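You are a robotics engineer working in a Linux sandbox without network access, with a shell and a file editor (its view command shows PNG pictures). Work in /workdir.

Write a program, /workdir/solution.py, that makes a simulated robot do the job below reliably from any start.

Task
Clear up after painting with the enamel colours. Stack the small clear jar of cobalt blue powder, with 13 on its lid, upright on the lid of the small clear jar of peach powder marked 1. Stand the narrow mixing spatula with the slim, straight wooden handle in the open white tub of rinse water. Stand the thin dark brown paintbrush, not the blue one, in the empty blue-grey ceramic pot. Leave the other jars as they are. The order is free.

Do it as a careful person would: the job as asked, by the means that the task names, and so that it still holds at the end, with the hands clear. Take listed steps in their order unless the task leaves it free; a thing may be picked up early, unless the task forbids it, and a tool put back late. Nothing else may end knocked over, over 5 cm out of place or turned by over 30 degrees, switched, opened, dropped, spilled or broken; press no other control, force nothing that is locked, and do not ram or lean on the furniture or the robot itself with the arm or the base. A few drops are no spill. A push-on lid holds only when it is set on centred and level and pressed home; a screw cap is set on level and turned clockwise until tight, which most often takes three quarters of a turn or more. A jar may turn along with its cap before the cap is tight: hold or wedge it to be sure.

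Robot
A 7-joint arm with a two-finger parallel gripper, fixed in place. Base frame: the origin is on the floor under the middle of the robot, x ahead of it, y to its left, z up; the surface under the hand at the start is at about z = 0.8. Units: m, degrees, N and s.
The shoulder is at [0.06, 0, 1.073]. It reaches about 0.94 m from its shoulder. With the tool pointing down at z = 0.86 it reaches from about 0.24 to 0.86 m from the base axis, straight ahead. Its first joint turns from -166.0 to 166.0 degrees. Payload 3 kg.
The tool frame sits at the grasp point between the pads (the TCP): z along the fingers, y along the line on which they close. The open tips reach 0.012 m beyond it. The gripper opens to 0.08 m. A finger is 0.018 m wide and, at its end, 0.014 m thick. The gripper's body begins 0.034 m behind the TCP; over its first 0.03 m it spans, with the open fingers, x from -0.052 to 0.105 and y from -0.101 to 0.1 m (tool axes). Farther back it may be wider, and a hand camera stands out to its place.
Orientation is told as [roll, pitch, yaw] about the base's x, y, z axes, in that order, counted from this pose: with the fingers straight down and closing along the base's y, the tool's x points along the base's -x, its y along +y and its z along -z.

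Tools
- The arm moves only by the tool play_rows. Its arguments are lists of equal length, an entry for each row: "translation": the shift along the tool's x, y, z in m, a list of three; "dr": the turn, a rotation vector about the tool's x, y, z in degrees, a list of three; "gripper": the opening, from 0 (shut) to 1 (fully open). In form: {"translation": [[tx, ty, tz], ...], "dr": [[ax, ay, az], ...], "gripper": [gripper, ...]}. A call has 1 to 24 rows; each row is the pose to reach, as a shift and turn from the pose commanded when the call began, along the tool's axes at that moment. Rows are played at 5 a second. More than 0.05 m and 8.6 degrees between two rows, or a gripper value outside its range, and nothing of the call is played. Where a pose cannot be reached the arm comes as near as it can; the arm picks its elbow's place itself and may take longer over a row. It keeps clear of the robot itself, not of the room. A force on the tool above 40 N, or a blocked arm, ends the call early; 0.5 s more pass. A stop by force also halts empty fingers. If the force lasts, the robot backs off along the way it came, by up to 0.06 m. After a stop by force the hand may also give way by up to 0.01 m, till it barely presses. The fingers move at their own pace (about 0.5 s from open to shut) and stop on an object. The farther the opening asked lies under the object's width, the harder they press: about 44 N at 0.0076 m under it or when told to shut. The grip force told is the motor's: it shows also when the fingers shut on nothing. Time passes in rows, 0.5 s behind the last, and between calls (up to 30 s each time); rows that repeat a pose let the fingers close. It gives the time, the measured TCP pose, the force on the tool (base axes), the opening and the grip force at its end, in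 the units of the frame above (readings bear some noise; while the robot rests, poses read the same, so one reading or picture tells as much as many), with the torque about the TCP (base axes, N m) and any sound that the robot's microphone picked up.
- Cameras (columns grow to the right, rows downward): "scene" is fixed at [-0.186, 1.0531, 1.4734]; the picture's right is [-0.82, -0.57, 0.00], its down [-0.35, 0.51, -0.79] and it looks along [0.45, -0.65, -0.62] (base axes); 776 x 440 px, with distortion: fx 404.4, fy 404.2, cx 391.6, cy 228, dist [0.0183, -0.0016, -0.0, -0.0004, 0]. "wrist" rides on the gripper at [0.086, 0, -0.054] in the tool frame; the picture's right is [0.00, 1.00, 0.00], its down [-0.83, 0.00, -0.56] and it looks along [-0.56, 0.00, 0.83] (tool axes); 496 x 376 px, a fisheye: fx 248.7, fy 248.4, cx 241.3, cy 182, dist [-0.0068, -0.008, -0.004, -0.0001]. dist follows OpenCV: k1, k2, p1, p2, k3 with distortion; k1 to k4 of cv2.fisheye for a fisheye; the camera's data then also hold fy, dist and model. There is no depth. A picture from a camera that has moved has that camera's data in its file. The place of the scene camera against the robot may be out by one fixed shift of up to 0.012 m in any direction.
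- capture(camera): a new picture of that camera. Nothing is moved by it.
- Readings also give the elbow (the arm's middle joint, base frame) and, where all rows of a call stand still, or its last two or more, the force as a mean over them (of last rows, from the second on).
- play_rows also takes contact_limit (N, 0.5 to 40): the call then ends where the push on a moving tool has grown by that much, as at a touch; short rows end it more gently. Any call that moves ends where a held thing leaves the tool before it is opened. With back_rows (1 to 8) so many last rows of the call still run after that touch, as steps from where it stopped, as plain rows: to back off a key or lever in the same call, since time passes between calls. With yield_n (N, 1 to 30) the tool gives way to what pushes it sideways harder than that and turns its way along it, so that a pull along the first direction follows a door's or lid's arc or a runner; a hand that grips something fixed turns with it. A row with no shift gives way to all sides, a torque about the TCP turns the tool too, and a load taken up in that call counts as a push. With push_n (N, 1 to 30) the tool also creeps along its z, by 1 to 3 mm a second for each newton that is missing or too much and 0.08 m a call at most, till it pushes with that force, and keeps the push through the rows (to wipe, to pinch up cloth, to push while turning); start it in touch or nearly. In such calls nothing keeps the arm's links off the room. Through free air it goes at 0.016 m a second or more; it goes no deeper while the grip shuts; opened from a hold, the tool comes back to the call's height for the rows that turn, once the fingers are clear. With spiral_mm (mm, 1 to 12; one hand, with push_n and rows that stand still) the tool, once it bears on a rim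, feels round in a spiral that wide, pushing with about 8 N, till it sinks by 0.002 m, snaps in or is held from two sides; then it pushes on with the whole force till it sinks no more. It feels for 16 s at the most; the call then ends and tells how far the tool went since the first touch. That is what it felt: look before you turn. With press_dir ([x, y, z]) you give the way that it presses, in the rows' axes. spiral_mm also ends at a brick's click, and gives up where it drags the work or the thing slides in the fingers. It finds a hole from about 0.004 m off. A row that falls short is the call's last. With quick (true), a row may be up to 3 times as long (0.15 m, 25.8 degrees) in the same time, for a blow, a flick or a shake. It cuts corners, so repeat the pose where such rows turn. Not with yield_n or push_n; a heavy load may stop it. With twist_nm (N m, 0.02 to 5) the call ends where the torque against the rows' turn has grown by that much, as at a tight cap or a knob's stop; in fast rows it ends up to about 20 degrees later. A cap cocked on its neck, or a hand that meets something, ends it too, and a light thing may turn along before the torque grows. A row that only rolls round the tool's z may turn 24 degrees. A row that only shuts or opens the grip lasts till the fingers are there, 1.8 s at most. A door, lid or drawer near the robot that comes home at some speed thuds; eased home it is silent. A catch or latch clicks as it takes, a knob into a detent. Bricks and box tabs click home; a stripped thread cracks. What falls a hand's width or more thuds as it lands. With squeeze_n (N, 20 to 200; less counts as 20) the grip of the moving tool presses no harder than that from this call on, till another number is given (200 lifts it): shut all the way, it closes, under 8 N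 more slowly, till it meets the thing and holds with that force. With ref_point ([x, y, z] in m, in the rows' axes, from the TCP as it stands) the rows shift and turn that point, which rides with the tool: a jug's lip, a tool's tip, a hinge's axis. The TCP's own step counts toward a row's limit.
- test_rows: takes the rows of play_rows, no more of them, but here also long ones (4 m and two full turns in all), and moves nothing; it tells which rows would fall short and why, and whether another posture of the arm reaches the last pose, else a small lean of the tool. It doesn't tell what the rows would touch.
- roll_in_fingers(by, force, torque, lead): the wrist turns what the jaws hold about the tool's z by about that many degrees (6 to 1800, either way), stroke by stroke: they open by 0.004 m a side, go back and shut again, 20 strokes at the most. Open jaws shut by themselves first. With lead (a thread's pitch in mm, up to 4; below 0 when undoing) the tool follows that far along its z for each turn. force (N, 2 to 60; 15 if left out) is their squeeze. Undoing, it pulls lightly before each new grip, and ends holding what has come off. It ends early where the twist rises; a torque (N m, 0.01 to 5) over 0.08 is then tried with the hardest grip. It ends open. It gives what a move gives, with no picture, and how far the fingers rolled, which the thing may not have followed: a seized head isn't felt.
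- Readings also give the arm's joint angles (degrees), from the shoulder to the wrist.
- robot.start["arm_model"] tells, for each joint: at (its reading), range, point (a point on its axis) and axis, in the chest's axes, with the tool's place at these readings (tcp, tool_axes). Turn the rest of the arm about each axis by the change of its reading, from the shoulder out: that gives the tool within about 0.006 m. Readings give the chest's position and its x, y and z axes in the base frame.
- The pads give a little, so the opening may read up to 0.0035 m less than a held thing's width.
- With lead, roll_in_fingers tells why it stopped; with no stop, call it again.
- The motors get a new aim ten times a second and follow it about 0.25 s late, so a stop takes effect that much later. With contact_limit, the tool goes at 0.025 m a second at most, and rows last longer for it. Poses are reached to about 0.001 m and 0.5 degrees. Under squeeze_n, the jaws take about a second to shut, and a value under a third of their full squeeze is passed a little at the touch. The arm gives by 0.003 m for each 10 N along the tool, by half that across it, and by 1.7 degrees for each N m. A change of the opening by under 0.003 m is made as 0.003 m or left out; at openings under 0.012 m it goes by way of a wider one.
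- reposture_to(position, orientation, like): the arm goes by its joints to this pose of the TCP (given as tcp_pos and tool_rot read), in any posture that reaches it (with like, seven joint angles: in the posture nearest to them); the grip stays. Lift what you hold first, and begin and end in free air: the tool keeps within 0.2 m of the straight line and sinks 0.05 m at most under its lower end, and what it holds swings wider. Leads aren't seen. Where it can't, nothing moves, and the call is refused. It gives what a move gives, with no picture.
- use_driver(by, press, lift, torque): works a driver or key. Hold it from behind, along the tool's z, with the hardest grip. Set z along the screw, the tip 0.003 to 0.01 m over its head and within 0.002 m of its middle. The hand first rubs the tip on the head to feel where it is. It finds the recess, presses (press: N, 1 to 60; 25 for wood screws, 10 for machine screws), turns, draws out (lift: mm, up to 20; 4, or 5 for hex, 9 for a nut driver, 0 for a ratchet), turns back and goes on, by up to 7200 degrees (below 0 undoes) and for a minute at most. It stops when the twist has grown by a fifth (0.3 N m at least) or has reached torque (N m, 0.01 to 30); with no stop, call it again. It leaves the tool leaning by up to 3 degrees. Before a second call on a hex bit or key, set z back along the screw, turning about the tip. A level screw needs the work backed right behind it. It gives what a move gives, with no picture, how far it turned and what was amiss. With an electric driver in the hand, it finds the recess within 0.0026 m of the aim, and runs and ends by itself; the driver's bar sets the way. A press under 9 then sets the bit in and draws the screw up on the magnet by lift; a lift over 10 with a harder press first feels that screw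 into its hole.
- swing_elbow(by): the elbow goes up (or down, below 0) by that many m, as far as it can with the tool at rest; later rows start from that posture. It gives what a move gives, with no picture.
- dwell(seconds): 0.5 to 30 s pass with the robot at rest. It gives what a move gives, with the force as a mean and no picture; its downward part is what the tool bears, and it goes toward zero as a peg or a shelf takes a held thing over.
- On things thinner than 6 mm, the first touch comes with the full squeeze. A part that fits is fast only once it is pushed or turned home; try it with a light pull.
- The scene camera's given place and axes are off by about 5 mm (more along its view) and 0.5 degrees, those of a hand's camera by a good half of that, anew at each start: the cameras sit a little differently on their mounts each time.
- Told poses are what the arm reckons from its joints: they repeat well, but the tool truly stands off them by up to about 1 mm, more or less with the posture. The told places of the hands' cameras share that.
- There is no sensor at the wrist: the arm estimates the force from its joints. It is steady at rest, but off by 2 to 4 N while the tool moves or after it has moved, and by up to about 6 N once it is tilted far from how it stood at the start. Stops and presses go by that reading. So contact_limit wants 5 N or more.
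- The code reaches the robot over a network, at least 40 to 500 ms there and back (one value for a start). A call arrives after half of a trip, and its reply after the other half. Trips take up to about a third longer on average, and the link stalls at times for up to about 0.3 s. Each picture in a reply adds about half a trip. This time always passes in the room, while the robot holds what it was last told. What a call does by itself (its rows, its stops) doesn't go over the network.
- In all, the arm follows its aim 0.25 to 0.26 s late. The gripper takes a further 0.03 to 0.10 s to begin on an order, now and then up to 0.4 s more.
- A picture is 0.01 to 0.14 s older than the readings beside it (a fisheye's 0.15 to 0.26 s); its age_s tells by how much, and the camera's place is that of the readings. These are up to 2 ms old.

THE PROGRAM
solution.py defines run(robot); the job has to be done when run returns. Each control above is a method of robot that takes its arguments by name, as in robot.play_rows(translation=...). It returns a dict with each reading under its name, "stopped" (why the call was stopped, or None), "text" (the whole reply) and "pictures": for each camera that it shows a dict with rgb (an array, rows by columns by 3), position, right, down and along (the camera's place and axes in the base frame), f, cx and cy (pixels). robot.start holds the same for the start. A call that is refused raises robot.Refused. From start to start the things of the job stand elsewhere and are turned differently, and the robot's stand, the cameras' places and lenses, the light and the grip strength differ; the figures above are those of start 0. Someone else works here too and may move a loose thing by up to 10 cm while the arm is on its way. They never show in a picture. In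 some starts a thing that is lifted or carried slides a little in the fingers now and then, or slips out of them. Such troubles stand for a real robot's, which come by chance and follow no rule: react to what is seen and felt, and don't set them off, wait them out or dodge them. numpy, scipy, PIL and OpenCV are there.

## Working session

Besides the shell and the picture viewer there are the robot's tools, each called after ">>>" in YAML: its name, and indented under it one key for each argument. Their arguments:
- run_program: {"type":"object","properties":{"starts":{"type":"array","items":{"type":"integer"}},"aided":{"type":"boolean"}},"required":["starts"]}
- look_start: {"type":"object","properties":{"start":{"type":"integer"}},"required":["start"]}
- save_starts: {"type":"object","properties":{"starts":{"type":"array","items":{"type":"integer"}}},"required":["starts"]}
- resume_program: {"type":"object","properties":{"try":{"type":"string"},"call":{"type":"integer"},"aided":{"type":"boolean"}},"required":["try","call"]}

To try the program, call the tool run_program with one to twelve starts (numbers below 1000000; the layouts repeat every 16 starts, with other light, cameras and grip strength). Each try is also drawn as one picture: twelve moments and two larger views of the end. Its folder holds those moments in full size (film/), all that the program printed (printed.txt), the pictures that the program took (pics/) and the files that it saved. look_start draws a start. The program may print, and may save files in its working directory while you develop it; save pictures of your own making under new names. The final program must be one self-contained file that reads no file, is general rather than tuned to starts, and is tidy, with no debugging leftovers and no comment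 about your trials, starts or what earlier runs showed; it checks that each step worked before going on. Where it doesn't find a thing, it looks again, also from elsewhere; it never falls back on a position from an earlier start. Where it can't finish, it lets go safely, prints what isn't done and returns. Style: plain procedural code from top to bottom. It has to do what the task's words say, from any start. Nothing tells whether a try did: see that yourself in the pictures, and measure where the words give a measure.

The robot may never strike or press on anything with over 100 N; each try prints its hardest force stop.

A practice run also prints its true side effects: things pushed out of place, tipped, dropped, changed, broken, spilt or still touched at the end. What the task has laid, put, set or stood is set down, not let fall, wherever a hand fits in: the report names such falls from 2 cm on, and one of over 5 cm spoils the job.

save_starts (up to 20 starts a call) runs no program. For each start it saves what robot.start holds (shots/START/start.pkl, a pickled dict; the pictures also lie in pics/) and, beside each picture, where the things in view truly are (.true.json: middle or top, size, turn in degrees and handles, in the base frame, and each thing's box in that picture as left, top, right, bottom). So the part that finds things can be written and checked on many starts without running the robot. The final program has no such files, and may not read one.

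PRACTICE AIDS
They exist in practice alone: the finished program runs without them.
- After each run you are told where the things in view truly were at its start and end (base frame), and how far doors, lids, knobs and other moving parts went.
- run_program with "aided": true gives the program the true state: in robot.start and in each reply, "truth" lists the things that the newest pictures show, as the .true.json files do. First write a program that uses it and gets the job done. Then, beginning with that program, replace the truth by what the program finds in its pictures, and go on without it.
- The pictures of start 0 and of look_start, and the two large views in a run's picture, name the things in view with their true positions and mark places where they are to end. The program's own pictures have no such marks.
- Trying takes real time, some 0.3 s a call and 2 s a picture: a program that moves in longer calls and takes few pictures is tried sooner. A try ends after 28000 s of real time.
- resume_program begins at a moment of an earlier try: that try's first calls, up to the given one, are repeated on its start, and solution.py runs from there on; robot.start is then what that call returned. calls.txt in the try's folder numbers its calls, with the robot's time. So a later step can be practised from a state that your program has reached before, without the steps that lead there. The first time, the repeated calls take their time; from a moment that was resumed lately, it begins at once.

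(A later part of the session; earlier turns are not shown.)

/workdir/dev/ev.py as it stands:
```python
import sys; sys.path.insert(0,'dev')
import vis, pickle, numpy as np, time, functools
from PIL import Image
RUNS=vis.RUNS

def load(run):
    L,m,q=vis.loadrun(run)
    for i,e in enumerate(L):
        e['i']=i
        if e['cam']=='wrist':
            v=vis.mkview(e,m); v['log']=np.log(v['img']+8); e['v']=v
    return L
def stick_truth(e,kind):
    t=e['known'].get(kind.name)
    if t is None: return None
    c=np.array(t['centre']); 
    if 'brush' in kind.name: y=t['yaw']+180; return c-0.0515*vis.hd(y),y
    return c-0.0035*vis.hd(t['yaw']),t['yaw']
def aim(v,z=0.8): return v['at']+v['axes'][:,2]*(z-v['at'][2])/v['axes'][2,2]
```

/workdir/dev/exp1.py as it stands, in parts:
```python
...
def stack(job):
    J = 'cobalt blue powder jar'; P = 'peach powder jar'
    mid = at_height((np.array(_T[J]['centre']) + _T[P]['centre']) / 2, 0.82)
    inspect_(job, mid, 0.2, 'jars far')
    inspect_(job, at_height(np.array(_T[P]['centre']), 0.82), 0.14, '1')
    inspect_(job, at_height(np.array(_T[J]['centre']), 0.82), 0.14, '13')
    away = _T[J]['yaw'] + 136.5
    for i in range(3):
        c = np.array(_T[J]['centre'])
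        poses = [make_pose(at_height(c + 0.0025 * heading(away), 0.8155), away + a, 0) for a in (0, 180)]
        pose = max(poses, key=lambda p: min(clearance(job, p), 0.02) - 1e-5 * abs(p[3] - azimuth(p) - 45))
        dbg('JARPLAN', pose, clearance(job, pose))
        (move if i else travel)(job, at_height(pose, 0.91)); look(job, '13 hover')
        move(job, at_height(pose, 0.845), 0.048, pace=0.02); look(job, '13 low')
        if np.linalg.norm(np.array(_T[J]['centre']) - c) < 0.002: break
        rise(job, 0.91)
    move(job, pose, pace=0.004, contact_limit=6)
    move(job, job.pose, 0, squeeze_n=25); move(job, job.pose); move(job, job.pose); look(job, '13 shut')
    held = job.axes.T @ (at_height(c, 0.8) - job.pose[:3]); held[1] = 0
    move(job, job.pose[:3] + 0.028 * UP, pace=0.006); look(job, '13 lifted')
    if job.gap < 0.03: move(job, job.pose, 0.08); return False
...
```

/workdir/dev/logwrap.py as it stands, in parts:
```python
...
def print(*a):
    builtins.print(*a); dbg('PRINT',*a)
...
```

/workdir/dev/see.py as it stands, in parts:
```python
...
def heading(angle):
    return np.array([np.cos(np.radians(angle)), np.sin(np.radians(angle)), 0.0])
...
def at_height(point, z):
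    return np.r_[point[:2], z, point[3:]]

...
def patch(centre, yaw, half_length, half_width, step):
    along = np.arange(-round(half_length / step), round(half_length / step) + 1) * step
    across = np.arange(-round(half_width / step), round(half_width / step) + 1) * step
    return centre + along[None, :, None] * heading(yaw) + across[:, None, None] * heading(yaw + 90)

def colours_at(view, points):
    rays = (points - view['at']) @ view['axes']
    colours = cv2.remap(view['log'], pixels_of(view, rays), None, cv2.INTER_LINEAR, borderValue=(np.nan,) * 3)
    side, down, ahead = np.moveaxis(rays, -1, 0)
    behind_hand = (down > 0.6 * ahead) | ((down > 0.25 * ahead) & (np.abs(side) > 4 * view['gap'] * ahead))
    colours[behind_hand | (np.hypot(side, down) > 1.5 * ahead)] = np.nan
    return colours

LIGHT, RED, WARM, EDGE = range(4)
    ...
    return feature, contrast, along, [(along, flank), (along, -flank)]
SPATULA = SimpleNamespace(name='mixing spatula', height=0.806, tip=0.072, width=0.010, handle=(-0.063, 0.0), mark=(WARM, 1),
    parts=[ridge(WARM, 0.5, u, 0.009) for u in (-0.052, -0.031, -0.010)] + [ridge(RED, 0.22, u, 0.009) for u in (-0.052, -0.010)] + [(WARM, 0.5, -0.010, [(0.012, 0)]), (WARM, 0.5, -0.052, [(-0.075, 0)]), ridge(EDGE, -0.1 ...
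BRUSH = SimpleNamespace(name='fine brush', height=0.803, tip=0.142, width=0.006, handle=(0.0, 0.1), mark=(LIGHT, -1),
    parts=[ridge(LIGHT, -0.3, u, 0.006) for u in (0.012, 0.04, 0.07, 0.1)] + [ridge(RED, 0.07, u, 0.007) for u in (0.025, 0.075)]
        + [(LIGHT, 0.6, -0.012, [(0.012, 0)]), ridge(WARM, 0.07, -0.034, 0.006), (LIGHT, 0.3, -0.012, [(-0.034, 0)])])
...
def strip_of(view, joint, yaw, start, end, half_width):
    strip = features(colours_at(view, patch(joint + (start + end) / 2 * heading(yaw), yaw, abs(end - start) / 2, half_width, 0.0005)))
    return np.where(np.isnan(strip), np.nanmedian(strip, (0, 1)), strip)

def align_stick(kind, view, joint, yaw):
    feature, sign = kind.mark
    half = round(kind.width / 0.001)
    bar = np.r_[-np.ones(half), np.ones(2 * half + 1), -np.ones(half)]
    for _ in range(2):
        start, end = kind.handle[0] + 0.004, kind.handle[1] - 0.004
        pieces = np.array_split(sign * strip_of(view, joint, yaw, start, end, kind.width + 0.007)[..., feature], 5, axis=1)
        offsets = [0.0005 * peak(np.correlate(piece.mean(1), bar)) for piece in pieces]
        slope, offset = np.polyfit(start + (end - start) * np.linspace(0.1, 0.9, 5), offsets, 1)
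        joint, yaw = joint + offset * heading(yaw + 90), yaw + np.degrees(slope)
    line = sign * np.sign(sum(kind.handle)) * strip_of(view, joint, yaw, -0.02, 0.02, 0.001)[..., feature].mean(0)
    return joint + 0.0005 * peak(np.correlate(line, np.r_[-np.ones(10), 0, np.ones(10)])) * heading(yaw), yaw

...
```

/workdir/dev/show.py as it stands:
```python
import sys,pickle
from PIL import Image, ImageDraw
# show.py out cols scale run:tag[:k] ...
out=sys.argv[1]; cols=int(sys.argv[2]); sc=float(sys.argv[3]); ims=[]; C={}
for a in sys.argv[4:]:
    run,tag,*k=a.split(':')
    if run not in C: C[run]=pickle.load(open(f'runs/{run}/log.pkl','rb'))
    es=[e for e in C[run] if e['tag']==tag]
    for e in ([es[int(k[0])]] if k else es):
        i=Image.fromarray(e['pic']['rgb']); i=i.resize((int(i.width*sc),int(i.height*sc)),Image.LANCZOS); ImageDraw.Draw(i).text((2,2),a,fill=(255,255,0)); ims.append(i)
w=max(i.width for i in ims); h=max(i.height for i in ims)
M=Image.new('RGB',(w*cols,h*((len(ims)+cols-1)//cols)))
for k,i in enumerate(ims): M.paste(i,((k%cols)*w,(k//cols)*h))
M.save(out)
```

View /workdir/view/a.png

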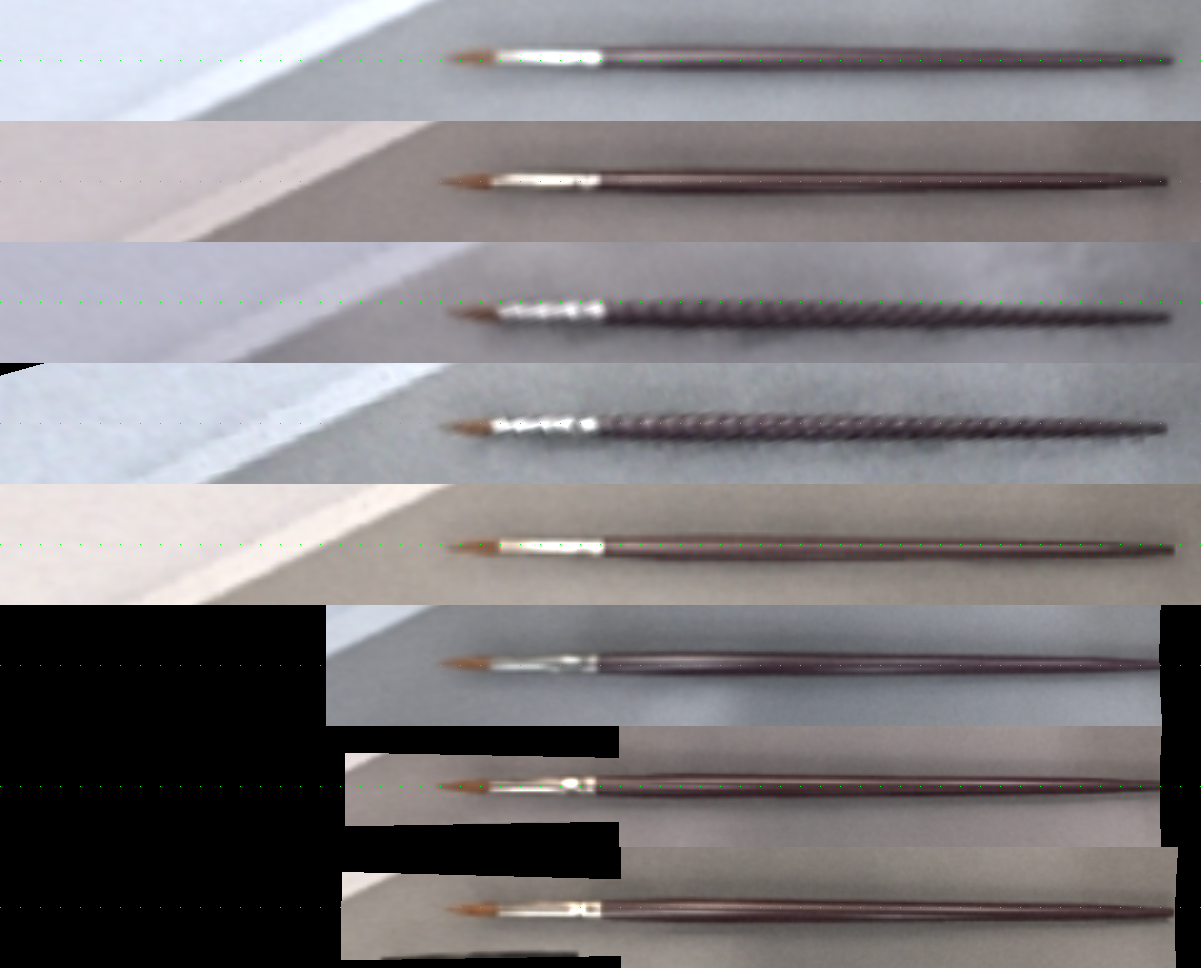

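```bash
cd /workdir && python3 - <<'E'
s=open('dev/see.py').read()
s=s.replace("mark=(WARM, 1)","mark=(0, 0, 1, 0)").replace("mark=(LIGHT, -1)","mark=(-1, 3, 0, 0)")
s=s.replace("    feature, sign = kind.mark\n","")
s=s.replace("np.array_split(sign * strip_of(view, joint, yaw, start, end, kind.width + 0.007)[..., feature], 5, axis=1)","np.array_split(strip_of(view, joint, yaw, start, end, kind.width + 0.007) @ kind.mark, 5, axis=1)")
s=s.replace("sign * np.sign(sum(kind.handle)) * strip_of(view, joint, yaw, -0.02, 0.02, 0.001)[..., feature].mean(0)","np.sign(sum(kind.handle)) * strip_of(view, joint, yaw, -0.02, 0.02, 0.001).mean(0) @ kind.mark")
open('dev/see.py','w').write(s)
E
cat > dev/t3.py <<'E'
from ev import *
from see import *
rng=np.random.default_rng(0)
res={}
for run in RUNS:
    L=load(run)
    for kind in (SPATULA,BRUSH):
        for e in L:
            if e['tag'] in (kind.name+' far',kind.name+' hover',kind.name+' low'):
                p,y=stick_truth(e,kind); p=at_height(p,kind.height)
                for mk in ([kind.mark] if kind is SPATULA else [(-1,0,0,0),(-1,3,0,0),(-1,6,0,0),(0,1,0,0)]):
                    k2=SimpleNamespace(**vars(kind)); k2.mark=mk
                    q,yaw=align_stick(k2,e['v'],p+np.r_[rng.uniform(-0.002,0.002,2),0],y+rng.uniform(-1.5,1.5))
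                    res.setdefault((e['tag'],mk),[]).append([(q-p)@heading(y)*1000,(q-p)@heading(y+90)*1000,yaw-y])
np.set_printoptions(precision=2,suppress=True,linewidth=200)
for k,r in res.items():
    r=np.array(r); print(k,len(r),r.mean(0),r.std(0),np.abs(r).max(0))
E
time timeout 550 python3 dev/t3.py
```

```text
('mixing spatula far', (0, 0, 1, 0)) 42 [ 1.62 -0.12 -0.08] [0.95 1.03 0.28] [2.95 3.04 0.81]
('mixing spatula hover', (0, 0, 1, 0)) 25 [ 1.75  0.37 -0.12] [0.69 0.55 0.36] [3.1  1.42 0.96]
('mixing spatula low', (0, 0, 1, 0)) 25 [ 0.98 -0.03  0.23] [3.47 0.97 2.54] [15.08  3.23 12.15]
('fine brush far', (-1, 0, 0, 0)) 34 [0.59 1.12 0.  ] [0.86 1.   0.26] [2.14 3.97 0.52]
('fine brush far', (-1, 3, 0, 0)) 34 [0.65 0.68 0.18] [0.82 0.94 0.19] [2.08 3.56 0.57]
('fine brush far', (-1, 6, 0, 0)) 34 [0.68 0.55 0.2 ] [0.82 0.92 0.18] [2.11 3.4  0.53]
('fine brush far', (0, 1, 0, 0)) 34 [0.78 0.29 0.21] [0.8  0.9  0.19] [2.32 3.01 0.53]
('fine brush hover', (-1, 0, 0, 0)) 17 [1.04 0.6  0.03] [1.06 0.62 0.26] [3.   2.28 0.71]
('fine brush hover', (-1, 3, 0, 0)) 17 [1.07 0.41 0.06] [1.06 0.46 0.18] [3.05 1.06 0.35]
('fine brush hover', (-1, 6, 0, 0)) 17 [1.09 0.36 0.05] [1.05 0.47 0.18] [3.1  1.01 0.37]
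('fine brush hover', (0, 1, 0, 0)) 17 [ 1.17  0.26 -0.  ] [1.05 0.48 0.19] [3.28 0.87 0.4 ]
('fine brush low', (-1, 0, 0, 0)) 17 [ 0.41  0.59 -0.13] [2.46 1.09 0.7 ] [9.7  2.73 2.19]
('fine brush low', (-1, 3, 0, 0)) 17 [-0.37 -0.04  0.19] [0.86 0.34 0.17] [2.1  0.62 0.4 ]
('fine brush low', (-1, 6, 0, 0)) 17 [-0.36 -0.04  0.14] [0.87 0.35 0.17] [2.05 0.61 0.35]
('fine brush low', (0, 1, 0, 0)) 17 [-0.29 -0.07  0.03] [0.93 0.35 0.17] [1.89 0.61 0.29]
real	0m4.534s
user	0m4.048s
sys	0m0.633s
```

```bash
cd /workdir && sed -i 's/mark=(-1, 3, 0, 0)/mark=(-1, 6, 0, 0)/' dev/see.py && python3 - <<'E'
import sys; sys.path.insert(0,'dev')
import pickle,glob,json,collections,numpy as np
C=collections.defaultdict(list)
for r in sorted(glob.glob('runs/00[78]_*')):
    L=pickle.load(open(r+'/log.pkl','rb'))
    K={}
    for e in L[:9]: K.update(e['known'])
    for n,t in K.items(): C[n].append(t)
    print(r[-2:],int(r[-2:])%16,' '.join(f"{n[:5]}({np.degrees(np.arctan2(K[n]['centre'][1],K[n]['centre'][0]-0.06)):.0f},{np.hypot(K[n]['centre'][0]-0.06,K[n]['centre'][1]):.2f})" for n in ('mixing spatula','rinse water tub','fine brush','brush pot','cobalt blue powder jar','peach powder jar') if n in K), 'survey az',[round(np.degrees(np.arctan2(e['state']['tcp_pos'][1],e['state']['tcp_pos'][0]-0.06))) for e in L[:9:8]])
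for n,t in C.items(): print(n,len(t),t[0].get('size'),t[0].get('foot_top_z'),end=' | ')
E
```

```text
32 0 mixin(72,0.42) rinse(45,0.67) fine (84,0.76) brush(81,0.59) cobal(71,0.69) survey az [-15, 105]
38 6 mixin(43,0.51) rinse(-1,0.59) fine (43,0.72) brush(54,0.60) cobal(30,0.63) peach(33,0.56) survey az [-26, 94]
42 10 mixin(76,0.57) rinse(47,0.67) fine (87,0.79) brush(88,0.67) cobal(75,0.71) peach(78,0.64) survey az [-15, 105]
33 1 mixin(46,0.51) rinse(-9,0.62) fine (40,0.68) brush(54,0.61) cobal(25,0.61) peach(29,0.54) survey az [-15, 105]
34 2 mixin(47,0.43) rinse(1,0.76) fine (46,0.75) brush(53,0.67) cobal(33,0.66) peach(37,0.59) survey az [-28, 92]
35 3 mixin(50,0.44) rinse(-7,0.67) fine (43,0.64) brush(57,0.54) cobal(28,0.57) peach(31,0.49) survey az [-15, 105]
36 4 mixin(50,0.57) rinse(2,0.70) fine (46,0.75) brush(55,0.65) cobal(33,0.66) peach(37,0.59) survey az [-48, 72]
37 5 mixin(30,0.40) rinse(-8,0.67) fine (37,0.72) brush(52,0.65) cobal(24,0.66) peach(26,0.58) survey az [-18, 102]
39 7 mixin(37,0.44) rinse(4,0.53) fine (48,0.72) brush(54,0.64) cobal(36,0.62) survey az [-15, 105]
40 8 mixin(81,0.40) rinse(49,0.62) fine (89,0.76) brush(96,0.70) cobal(77,0.67) peach(80,0.60) survey az [-15, 105]
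41 9 mixin(26,0.34) rinse(-7,0.71) fine (40,0.68) brush(51,0.59) cobal(25,0.61) peach(29,0.54) survey az [-64, 56]
43 11 mixin(54,0.48) rinse(49,0.67) fine (87,0.79) brush(92,0.62) cobal(75,0.71) peach(78,0.64) survey az [-15, 105]
44 12 mixin(48,0.49) rinse(3,0.54) fine (48,0.72) brush(57,0.65) cobal(36,0.62) peach(40,0.55) survey az [-34, 86]
45 13 mixin(51,0.43) rinse(46,0.71) fine (89,0.76) brush(96,0.53) cobal(77,0.67) peach(80,0.60) survey az [-15, 105]
46 14 mixin(75,0.38) rinse(41,0.72) fine (86,0.72) brush(92,0.65) cobal(73,0.65) peach(76,0.57) survey az [-15, 105]
cobalt blue powder jar 15 [0.037, 0.037, 0.018] [0.8, 0.818] | mixing spatula 15 [0.135, 0.01, 0.008] [0.8, 0.808] | rinse water tub 15 [0.068, 0.068, 0.088] [0.8, 0.888] | fine brush 15 [0.182, 0.006, 0.006] [0.798, 0.807] | brush pot 15 [0.06, 0.06, 0.085] [0.8, 0.885] | powder spoon 15 [0.128, 0.015, 0.007] [0.8, 0.807] | yellow powder jar 14 [0.037, 0.037, 0.018] [0.8, 0.818] | orange powder jar 8 [0.037, 0.037, 0.018] [0.8, 0.818] | red paint pot lid 14 [0.04, 0.04, 0.009] [0.823, 0.832] | red powder jar 7 [0.037, 0.037, 0.018] [0.8, 0.818] | distilled water bottle lid 11 [0.064, 0.064, 0.013] [0.924, 0.937] | distilled water bottle 10 [0.06, 0.06, 0.135] [0.8, 0.935] | timer dial 11 None None | firing timer 11 [0.07, 0.085, 0.02] [0.8, 0.82] | sponge 10 None None | timer start key 12 None None | scale power key 14 None None | reading glasses 12 [0.138, 0.05, 0.041] [0.8, 0.841] | pocket scale 14 [0.095, 0.135, 0.019] [0.8, 0.819] | scale tare key 15 None None | sky blue paint pot lid 15 [0.04, 0.04, 0.009] [0.823, 0.832] | leaf green paint pot lid 13 [0.04, 0.04, 0.009] [0.823, 0.832] | sky blue paint pot 14 [0.036, 0.036, 0.03] [0.8, 0.83] | blue mixing dish 15 [0.05, 0.05, 0.02] [0.8, 0.82] |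 leaf green paint pot 12 [0.036, 0.036, 0.03] [0.8, 0.83] | white mixing dish 15 [0.05, 0.05, 0.02] [0.8, 0.82] | grey powder jar 12 [0.037, 0.037, 0.018] [0.8, 0.818] | tan powder jar 14 [0.037, 0.037, 0.018] [0.8, 0.818] | black powder jar 5 [0.037, 0.037, 0.018] [0.8, 0.818] | pink powder jar 14 [0.037, 0.037, 0.018] [0.8, 0.818] | red paint pot 10 [0.036, 0.036, 0.03] [0.8, 0.83] | olive green powder jar 12 [0.037, 0.037, 0.018] [0.8, 0.818] | leaf green powder jar 6 [0.037, 0.037, 0.018] [0.8, 0.818] | teal powder jar 1 [0.037, 0.037, 0.018] [0.8, 0.818] | clear flux jar lid 15 [0.048, 0.048, 0.009] [0.835, 0.844] | steel burnisher 15 [0.138, 0.026, 0.026] [0.785, 0.831] | clear flux jar 15 [0.044, 0.044, 0.042] [0.8, 0.842] | red enamel sifter 5 [0.107, 0.044, 0.03] [0.8, 0.83] | eraser 13 [0.05, 0.02, 0.011] [0.8, 0.811] | peach powder jar 13 [0.037, 0.037, 0.018] [0.8, 0.818] | color chart 7 None None | pencil tin lid 5 None None | white powder jar 5 [0.037, 0.037, 0.018] [0.8, 0.818] | violet blue powder jar 1 [0.037, 0.037, 0.018] [0.8, 0.818] | blank white disc 5 [0.032, 0.032, 0.002] [0.8, 0.802] | graphite box lid 4 [0.075, 0.069, 0.012] [0.803, 0.815] | graphite stick box 3 [0.072, 0.066, 0.014] [0.8, 0.814] | paint palette 4 [0.084, 0.136, 0.012] [0.8, 0.812] | diamond stencil 4 [0.152, 0.064, 0.001] [0.8, 0.801] | heart disc 1 [0.032, 0.032, 0.002] [0.801, 0.802] | brown powder jar 2 [0.037, 0.037, 0.018] [0.8, 0.818] | pipette 2 [0.152, 0.009, 0.012] [0.795, 0.814] | grinding stone 1 [0.15, 0.024, 0.012] [0.8, 0.812] | purple cloth 2 None None | pencil tin 3 [0.066, 0.185, 0.018] [0.8, 0.818] | maroon powder jar 4 [0.037, 0.037, 0.018] [0.8, 0.818] | plum powder jar 2 [0.037, 0.037, 0.018] [0.8, 0.818] | leaf disc 1 [0.032, 0.032, 0.002] [0.8, 0.802] | sprayer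 button 1 None None | 
```

```bash
cd /workdir && cat > dev/t4.py <<'E'
from ev import *
from see import *
rows=[]
for run in RUNS[:8]:
    L=load(run); row=[]
    for n,tags in (('cobalt blue powder jar',['survey','jars far','13','13 hover','13 low']),('peach powder jar',['survey','jars far','1','13 hover'])):
        t=[e for e in L if e['tag']=='13'][0]['known'][n]; c=at_height(np.array(t['centre']),0.82)
        for tag in tags:
            es=[e for e in L if e['tag']==tag]
            e=min(es,key=lambda e:np.linalg.norm(e['v']['at']-c))
            st=colours_at(e['v'],patch(c,t['yaw'],0.024,0.024,0.0003)); im=np.nan_to_num(np.exp(st)-8)[::-1].copy(); 
            for a in range(0,360,30): im[int(80+63.3*np.sin(np.radians(a))),int(80+63.3*np.cos(np.radians(a)))]=(0,255,0)
            row.append(im)
    rows.append(np.hstack(row))
im=np.vstack(rows); Image.fromarray(np.clip(im*1.2,0,255).astype(np.uint8)).save('view/a.png')
E
python3 dev/t4.py
```

```text
(no output)
```

View /workdir/view/a.png

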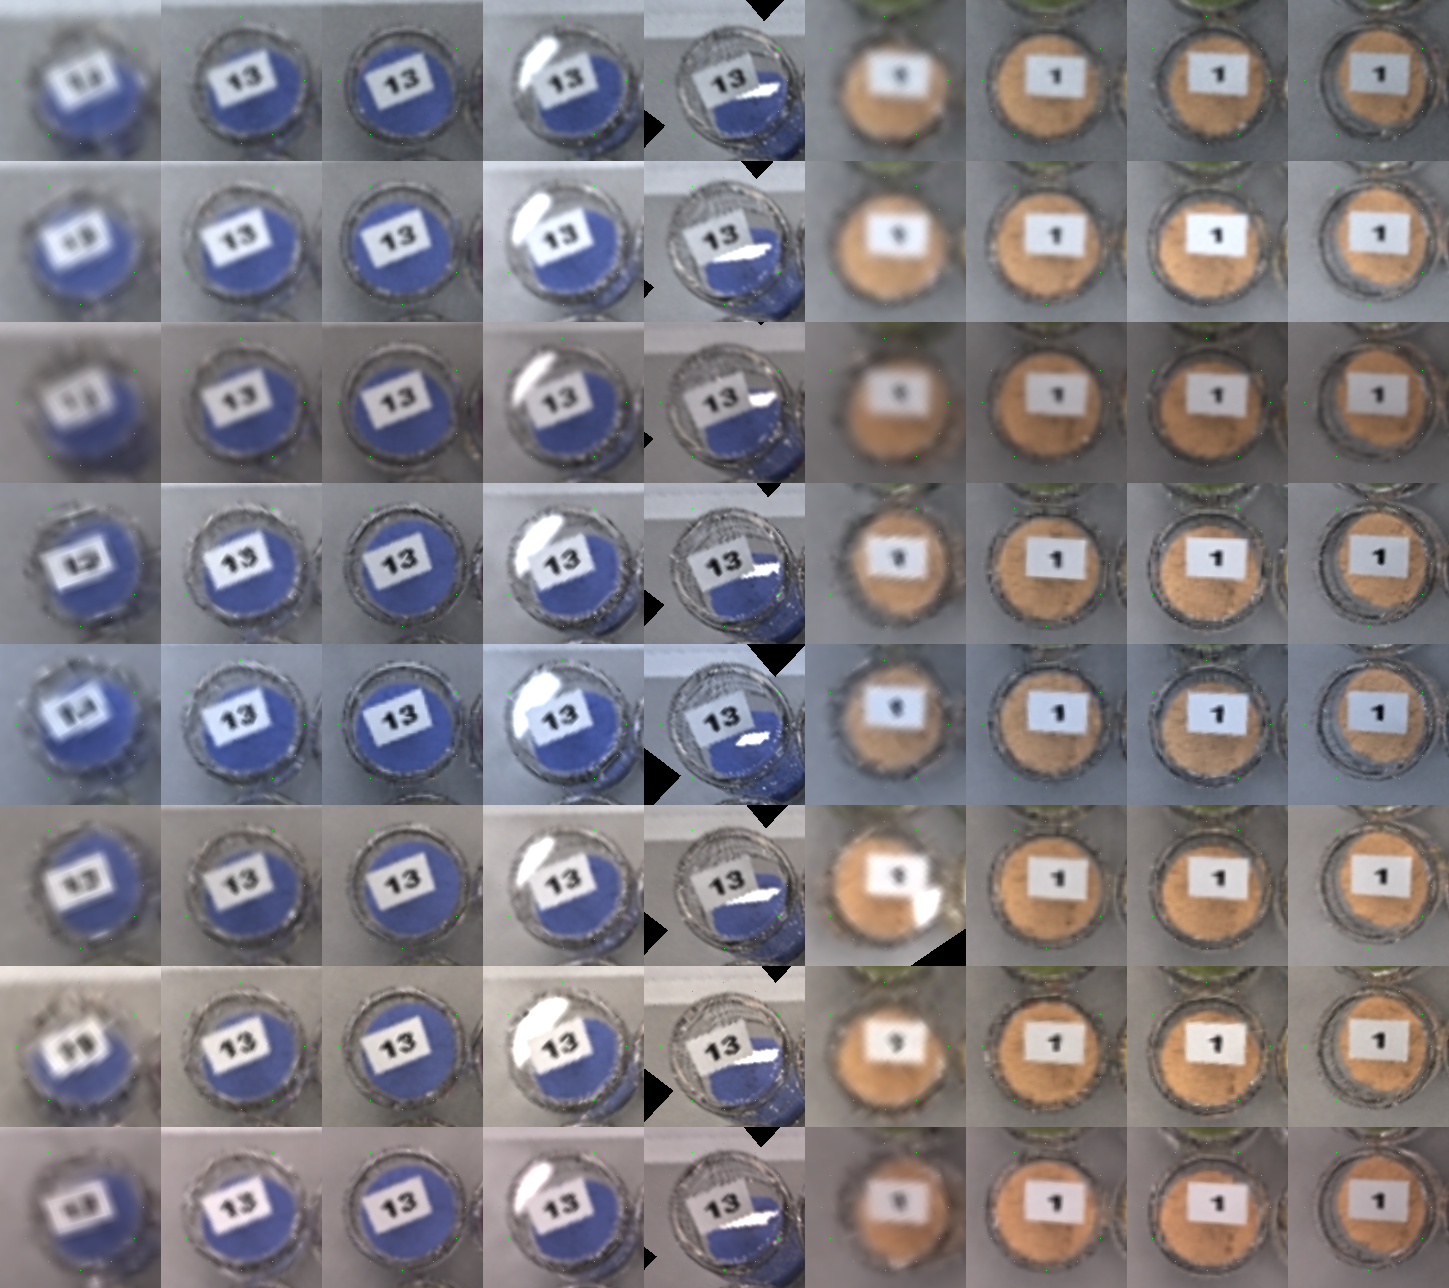

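```bash
cd /workdir && python3 -c "import cv2,scipy,numpy,sys;print(cv2.__version__,scipy.__version__,numpy.__version__,sys.version)" && cat >> dev/see.py <<'E'

TUB = SimpleNamespace(name='rinse water tub', radius=0.034, wall=0.002, top=0.888, floor=0.802)
POT = SimpleNamespace(name='brush pot', radius=0.030, wall=0.003, top=0.885, floor=0.805)
JAR = SimpleNamespace(name='jar', radius=0.019, wall=0.003, top=0.82)

def ring_scores(kind, view, centre, half, step):
    reach = int(kind.radius / step) + 3
    colours = colours_at(view, patch(at_height(centre, kind.top), 0, half + reach * step, half + reach * step, step))
    across, along = np.gradient(cv2.GaussianBlur(colours, (5, 5), 0.8), axis=(0, 1))
    edges = ((along + 1j * across) ** 2).sum(-1)
    seen = np.isfinite(edges)
    edges = np.where(seen, edges, 0)
    edges /= cv2.blur(np.abs(edges), (3, 3)) + 0.002
    spokes = step * (np.arange(-reach, reach + 1) + 1j * np.arange(-reach, reach + 1)[:, None])
    ring = np.exp(-((np.abs(spokes) - kind.radius + kind.wall / 2) / (kind.wall / 2 + step / 2)) ** 4)
    ring /= ring.sum()
    return signal.fftconvolve(edges, ring * np.exp(-2j * np.angle(spokes)), 'valid').real, signal.fftconvolve(seen, ring, 'valid')
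E
cat > dev/t5.py <<'E'
from ev import *
from see import *
np.set_printoptions(precision=1,suppress=True,linewidth=200)
def best(S,c,step):
    r,k=np.unravel_index(S.argmax(),S.shape); return S[r,k], c[:2]+step*(np.array([k,r])-(len(S)-1)/2)
for run in RUNS:
    L=load(run)
    for kind,st in ((TUB,SPATULA),(POT,BRUSH)):
        p=np.array(L[10]['known'][kind.name]['centre']); o=f'{run[9:]} {kind.name[:5]} '; t0=time.time()
        c=np.array([0.35,0.3,0]); tot=0; w=0; step=0.002
        for e in L[:9]:
            S,V=ring_scores(kind,e['v'],c,0.7,step); tot=tot+S; w=w+V
        S=tot/(w+0.5); s,q=best(S,c,step)
        P=patch(c,0,0.7,0.7,step); S2=np.where(np.linalg.norm(P[...,:2]-p[:2],axis=-1)>0.03,S,0)
        o+=f'{s:.2f} {(q-p[:2])*1000} F{S2.max():.2f} '
        for e in L:
            if e['tag'] in (kind.name,st.name+' carried',st.name+' done'):
                S,V=ring_scores(kind,e['v'],p,0.11,0.001); s,q=best(S,p,0.001)
                P=patch(p,0,0.11,0.11,0.001); S2=np.where(np.linalg.norm(P[...,:2]-p[:2],axis=-1)>0.015,S,0)
                o+=f'|{s:.2f}/{S2.max():.2f} {(q-p[:2])*1000}'
        print(o,flush=True)
E
time timeout 550 python3 dev/t5.py
```

```text
4.12.0 1.16.1 2.3.5 3.13.15 (main, Aug  5 2026, 12:25:43) [GCC 15.3.0]
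32 rinse 0.67 [ 1. -1.] F0.49 |0.86/0.44 [ 1. -2.]|0.92/0.45 [0. 0.]|0.89/0.44 [ 1. -2.]|0.92/0.44 [-1.  0.]|0.89/0.44 [ 1. -2.]|0.92/0.45 [0. 0.]
32 brush 0.66 [ 389. -112.] F0.66 |0.75/0.43 [-1. -3.]|0.72/0.45 [ 1. -3.]|0.52/0.32 [-1. -2.]|0.68/0.34 [ 1. -4.]|0.64/0.29 [ 2. -4.]
38 rinse 0.69 [ 2. -1.] F0.43 |0.89/0.39 [-1. -1.]|0.93/0.45 [0. 1.]|0.53/0.26 [ 0. -2.]|0.77/0.42 [-1. -2.]|0.82/0.55 [-1.  1.]
38 brush 0.69 [ 236. -489.] F0.69 |0.76/0.42 [-3. -1.]|0.72/0.44 [ 0. -3.]|0.52/0.29 [ 0. -3.]|0.67/0.33 [-3. -1.]|0.65/0.31 [-1. -3.]
42 rinse 0.72 [0. 2.] F0.38 |0.89/0.36 [ 1. -2.]|0.94/0.45 [-1.  1.]|0.50/0.26 [2. 0.]|0.77/0.50 [ 2. -2.]|0.84/0.51 [-1.  0.]
42 brush 0.67 [ 431. -175.] F0.67 |0.75/0.44 [-1. -3.]|0.72/0.41 [ 2. -3.]|0.54/0.29 [ 1. -3.]|0.65/0.32 [ 0. -3.]|0.64/0.31 [ 2. -3.]
33 rinse 0.70 [-0. -1.] F0.38 |0.81/0.48 [0. 1.]|0.94/0.51 [0. 1.]|0.68/0.30 [ 0. -1.]|0.69/0.65 [-3.  0.]|0.77/0.68 [ 1. -2.]
33 brush 0.66 [-2. -3.] F0.60 |0.74/0.49 [-3. -2.]|0.69/0.46 [ 0. -3.]|0.39/0.32 [-2. -1.]|0.67/0.40 [-3. -2.]|0.62/0.32 [ 0. -3.]
34 rinse 0.65 [ 1. -4.] F0.45 |0.81/0.44 [ 1. -3.]|0.83/0.41 [ 1. -1.]|0.62/0.41 [1. 0.]|0.79/0.60 [ 2. -2.]|0.78/0.62 [ 1. -1.]
34 brush 0.67 [ 3. -3.] F0.56 |0.74/0.41 [-1. -1.]|0.72/0.41 [ 0. -2.]|0.39/0.25 [ 2. -2.]|0.67/0.26 [ 0. -1.]|0.62/0.32 [ 0. -1.]
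35 rinse 0.68 [-1. -2.] F0.40 |0.85/0.47 [1. 0.]|0.91/0.47 [0. 1.]|0.57/0.33 [ 1. -2.]|0.72/0.63 [1. 0.]|0.78/0.58 [-1.  1.]
35 brush 0.67 [-2. -3.] F0.61 |0.76/0.46 [-2. -2.]|0.71/0.44 [ 0. -4.]|0.49/0.33 [-1. -2.]|0.67/0.35 [-2. -2.]|0.63/0.36 [ 1. -4.]
36 rinse 0.74 [-1.  1.] F0.37 |0.84/0.60 [0. 1.]|0.85/0.51 [ 1. -1.]|0.63/0.29 [-1.  0.]|0.70/0.62 [-2.  0.]|0.74/0.55 [1. 0.]
36 brush 0.65 [-2. -4.] F0.61 |0.73/0.47 [-3. -1.]|0.70/0.42 [-1. -3.]|0.73/0.48 [-3. -1.]|0.70/0.42 [-1. -3.]|0.37/0.25 [ 1. -3.]|0.65/0.37 [-3. -2.]|0.63/0.33 [-1. -3.]
37 rinse 0.70 [ 0. -1.] F0.38 |0.82/0.44 [1. 1.]|0.89/0.52 [1. 1.]|0.55/0.34 [1. 0.]|0.69/0.66 [-2.  0.]|0.74/0.66 [ 1. -2.]
37 brush 0.68 [-1. -4.] F0.61 |0.75/0.48 [-3. -1.]|0.71/0.42 [ 0. -3.]|0.46/0.32 [-2. -1.]|0.68/0.37 [-3. -2.]|0.64/0.31 [ 0. -3.]
39 rinse 0.69 [-2.  1.] F0.40 |0.87/0.40 [-1. -1.]|0.92/0.44 [0. 1.]|0.61/0.33 [-1.  1.]|0.73/0.38 [-1. -2.]|0.75/0.54 [-2.  1.]
39 brush 0.66 [-1. -5.] F0.61 |0.73/0.42 [-3. -1.]|0.71/0.41 [-1. -3.]|0.38/0.25 [ 1. -3.]|0.65/0.32 [-3. -2.]|0.63/0.35 [-1. -3.]
40 rinse 0.66 [-0.  2.] F0.36 |0.89/0.44 [-1. -2.]|0.93/0.48 [-2.  1.]|0.62/0.32 [-1.  0.]|0.77/0.49 [-1. -2.]|0.74/0.64 [-2. -2.]
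40 brush 0.70 [ 479. -231.] F0.70 |0.70/0.42 [-1. -4.]|0.67/0.43 [ 2. -3.]|0.70/0.40 [-1. -4.]|0.67/0.44 [ 2. -3.]|0.39/0.28 [ 3. -1.]|0.67/0.33 [-2. -4.]|0.61/0.34 [ 1. -4.]
41 rinse 0.75 [ 1. -0.] F0.39 |0.84/0.55 [1. 1.]|0.90/0.57 [0. 1.]|0.81/0.56 [0. 0.]|0.90/0.57 [0. 1.]|0.81/0.56 [-1. -1.]|0.90/0.56 [0. 1.]
41 brush 0.66 [-1. -3.] F0.58 |0.73/0.45 [-2. -1.]|0.73/0.41 [ 0. -2.]|0.39/0.30 [ 1. -2.]|0.68/0.34 [-2. -1.]|0.64/0.29 [-1. -2.]
43 rinse 0.64 [-3.  0.] F0.39 |0.88/0.47 [-2. -2.]|0.94/0.45 [-2.  0.]|0.59/0.36 [-1. -1.]|0.75/0.53 [-3. -2.]|0.81/0.67 [-3. -1.]
43 brush 0.61 [ 1. -8.] F0.61 |0.76/0.48 [-2. -4.]|0.71/0.48 [ 2. -5.]|0.36/0.31 [ 4. -2.]|0.66/0.39 [-2. -5.]|0.61/0.39 [ 2. -5.]
44 rinse 0.74 [-1. -1.] F0.47 |0.92/0.44 [-1. -2.]|0.92/0.45 [-1.  1.]|0.62/0.31 [-1.  0.]|0.81/0.45 [-1. -2.]|0.79/0.59 [-2.  0.]
44 brush 0.72 [-3. -3.] F0.60 |0.75/0.45 [-2. -2.]|0.70/0.44 [ 0. -3.]|0.40/0.24 [ 1. -3.]|0.67/0.34 [-2. -2.]|0.63/0.31 [-1. -3.]
45 rinse 0.68 [-2.  3.] F0.38 |0.86/0.59 [0. 1.]|0.89/0.49 [1. 1.]|0.67/0.28 [0. 1.]|0.76/0.62 [-1.  0.]|0.75/0.55 [-2.  0.]
45 brush 0.75 [-3. -2.] F0.58 |0.75/0.36 [-2. -2.]|0.76/0.38 [-2. -2.]|0.56/0.23 [-1. -2.]|0.68/0.36 [-2. -3.]|0.68/0.27 [-2. -2.]
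46 rinse 0.70 [ 1. -3.] F0.42 |0.82/0.57 [0. 1.]|0.89/0.57 [0. 1.]|0.80/0.55 [0. 0.]|0.91/0.58 [0. 1.]|0.81/0.56 [1. 1.]|0.91/0.58 [0. 1.]|0.59/0.29 [2. 1.]|0.71/0.60 [-1. -2.]|0.80/0.54 [0. 0.]
46 brush 0.61 [ 3. -4.] F0.60 |0.74/0.43 [-2. -3.]|0.71/0.45 [ 1. -3.]|0.39/0.35 [ 2. -2.]|0.65/0.36 [-1. -4.]|0.65/0.37 [ 2. -3.]
real	0m32.182s
user	0m32.298s
sys	0m1.009s
```

```bash
cd /workdir && cat > dev/t4.py <<'E'
from ev import *
from see import *
rows=[]
for run in RUNS[3:7]:
    L=load(run); row=[]
    for kind,st in ((TUB,SPATULA),(POT,BRUSH)):
        p=at_height(np.array(L[10]['known'][kind.name]['centre']),kind.top)
        es=[e for e in L if e['tag']==kind.name][:2]+[e for e in L if e['tag']==st.name+' carried'][:1]
        for e in es:
            st=colours_at(e['v'],patch(p,0,0.05,0.05,0.0004)); im=np.nan_to_num(np.exp(st)-8)[::-1].copy(); r=kind.radius/0.0004
            for a in range(0,360,10): im[round(125+r*np.sin(np.radians(a))),round(125+r*np.cos(np.radians(a)))]=(0,255,0)
            row.append(im)
    rows.append(np.hstack(row))
im=np.vstack(rows); Image.fromarray(np.clip(im*1.3,0,255).astype(np.uint8)).save('view/a.png')
E
python3 dev/t4.py
```

```text
(no output)
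```

View /workdir/view/a.png

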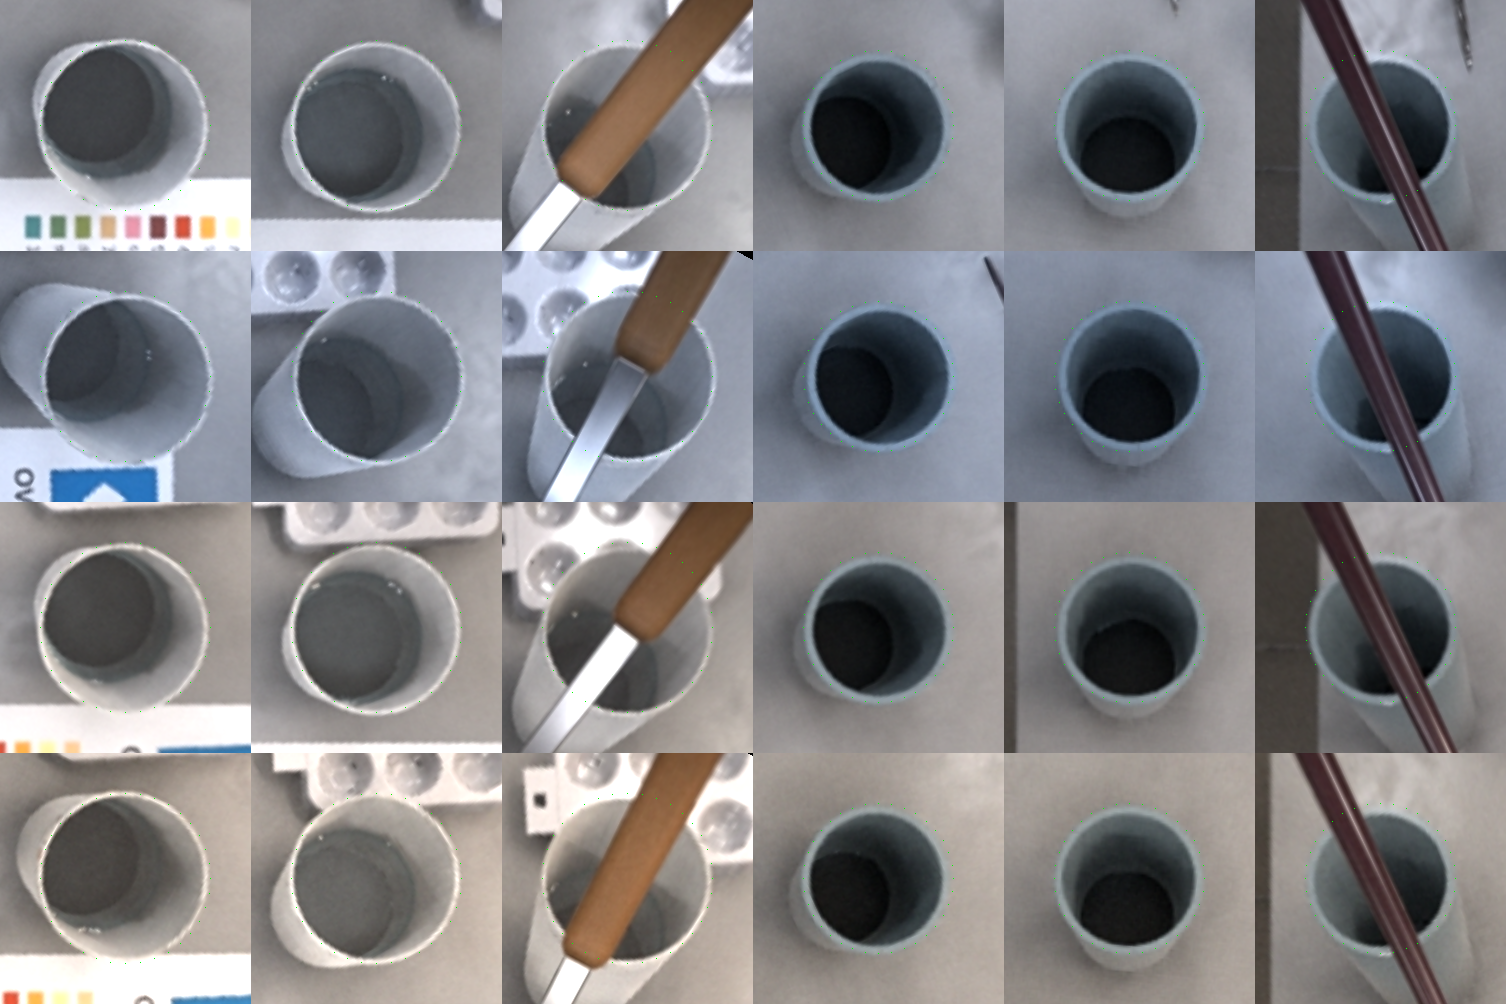

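```bash
cd /workdir && python3 dev/show.py view/a.png 4 0.75 "008_start33:mixing spatula over" "008_start33:mixing spatula in" "008_start33:mixing spatula bottom" "008_start33:mixing spatula back" "008_start33:fine brush over" "008_start33:fine brush in" "008_start33:fine brush bottom" "008_start33:fine brush back" "008_start33:mixing spatula done" "008_start33:fine brush done" "008_start33:13 lifted" "008_start33:13 over" "008_start33:13 down" "008_start33:13 up" 008_start33:stack "008_start33:mixing spatula lifted" "008_start33:fine brush lifted2"
```

```text
(no output)
```

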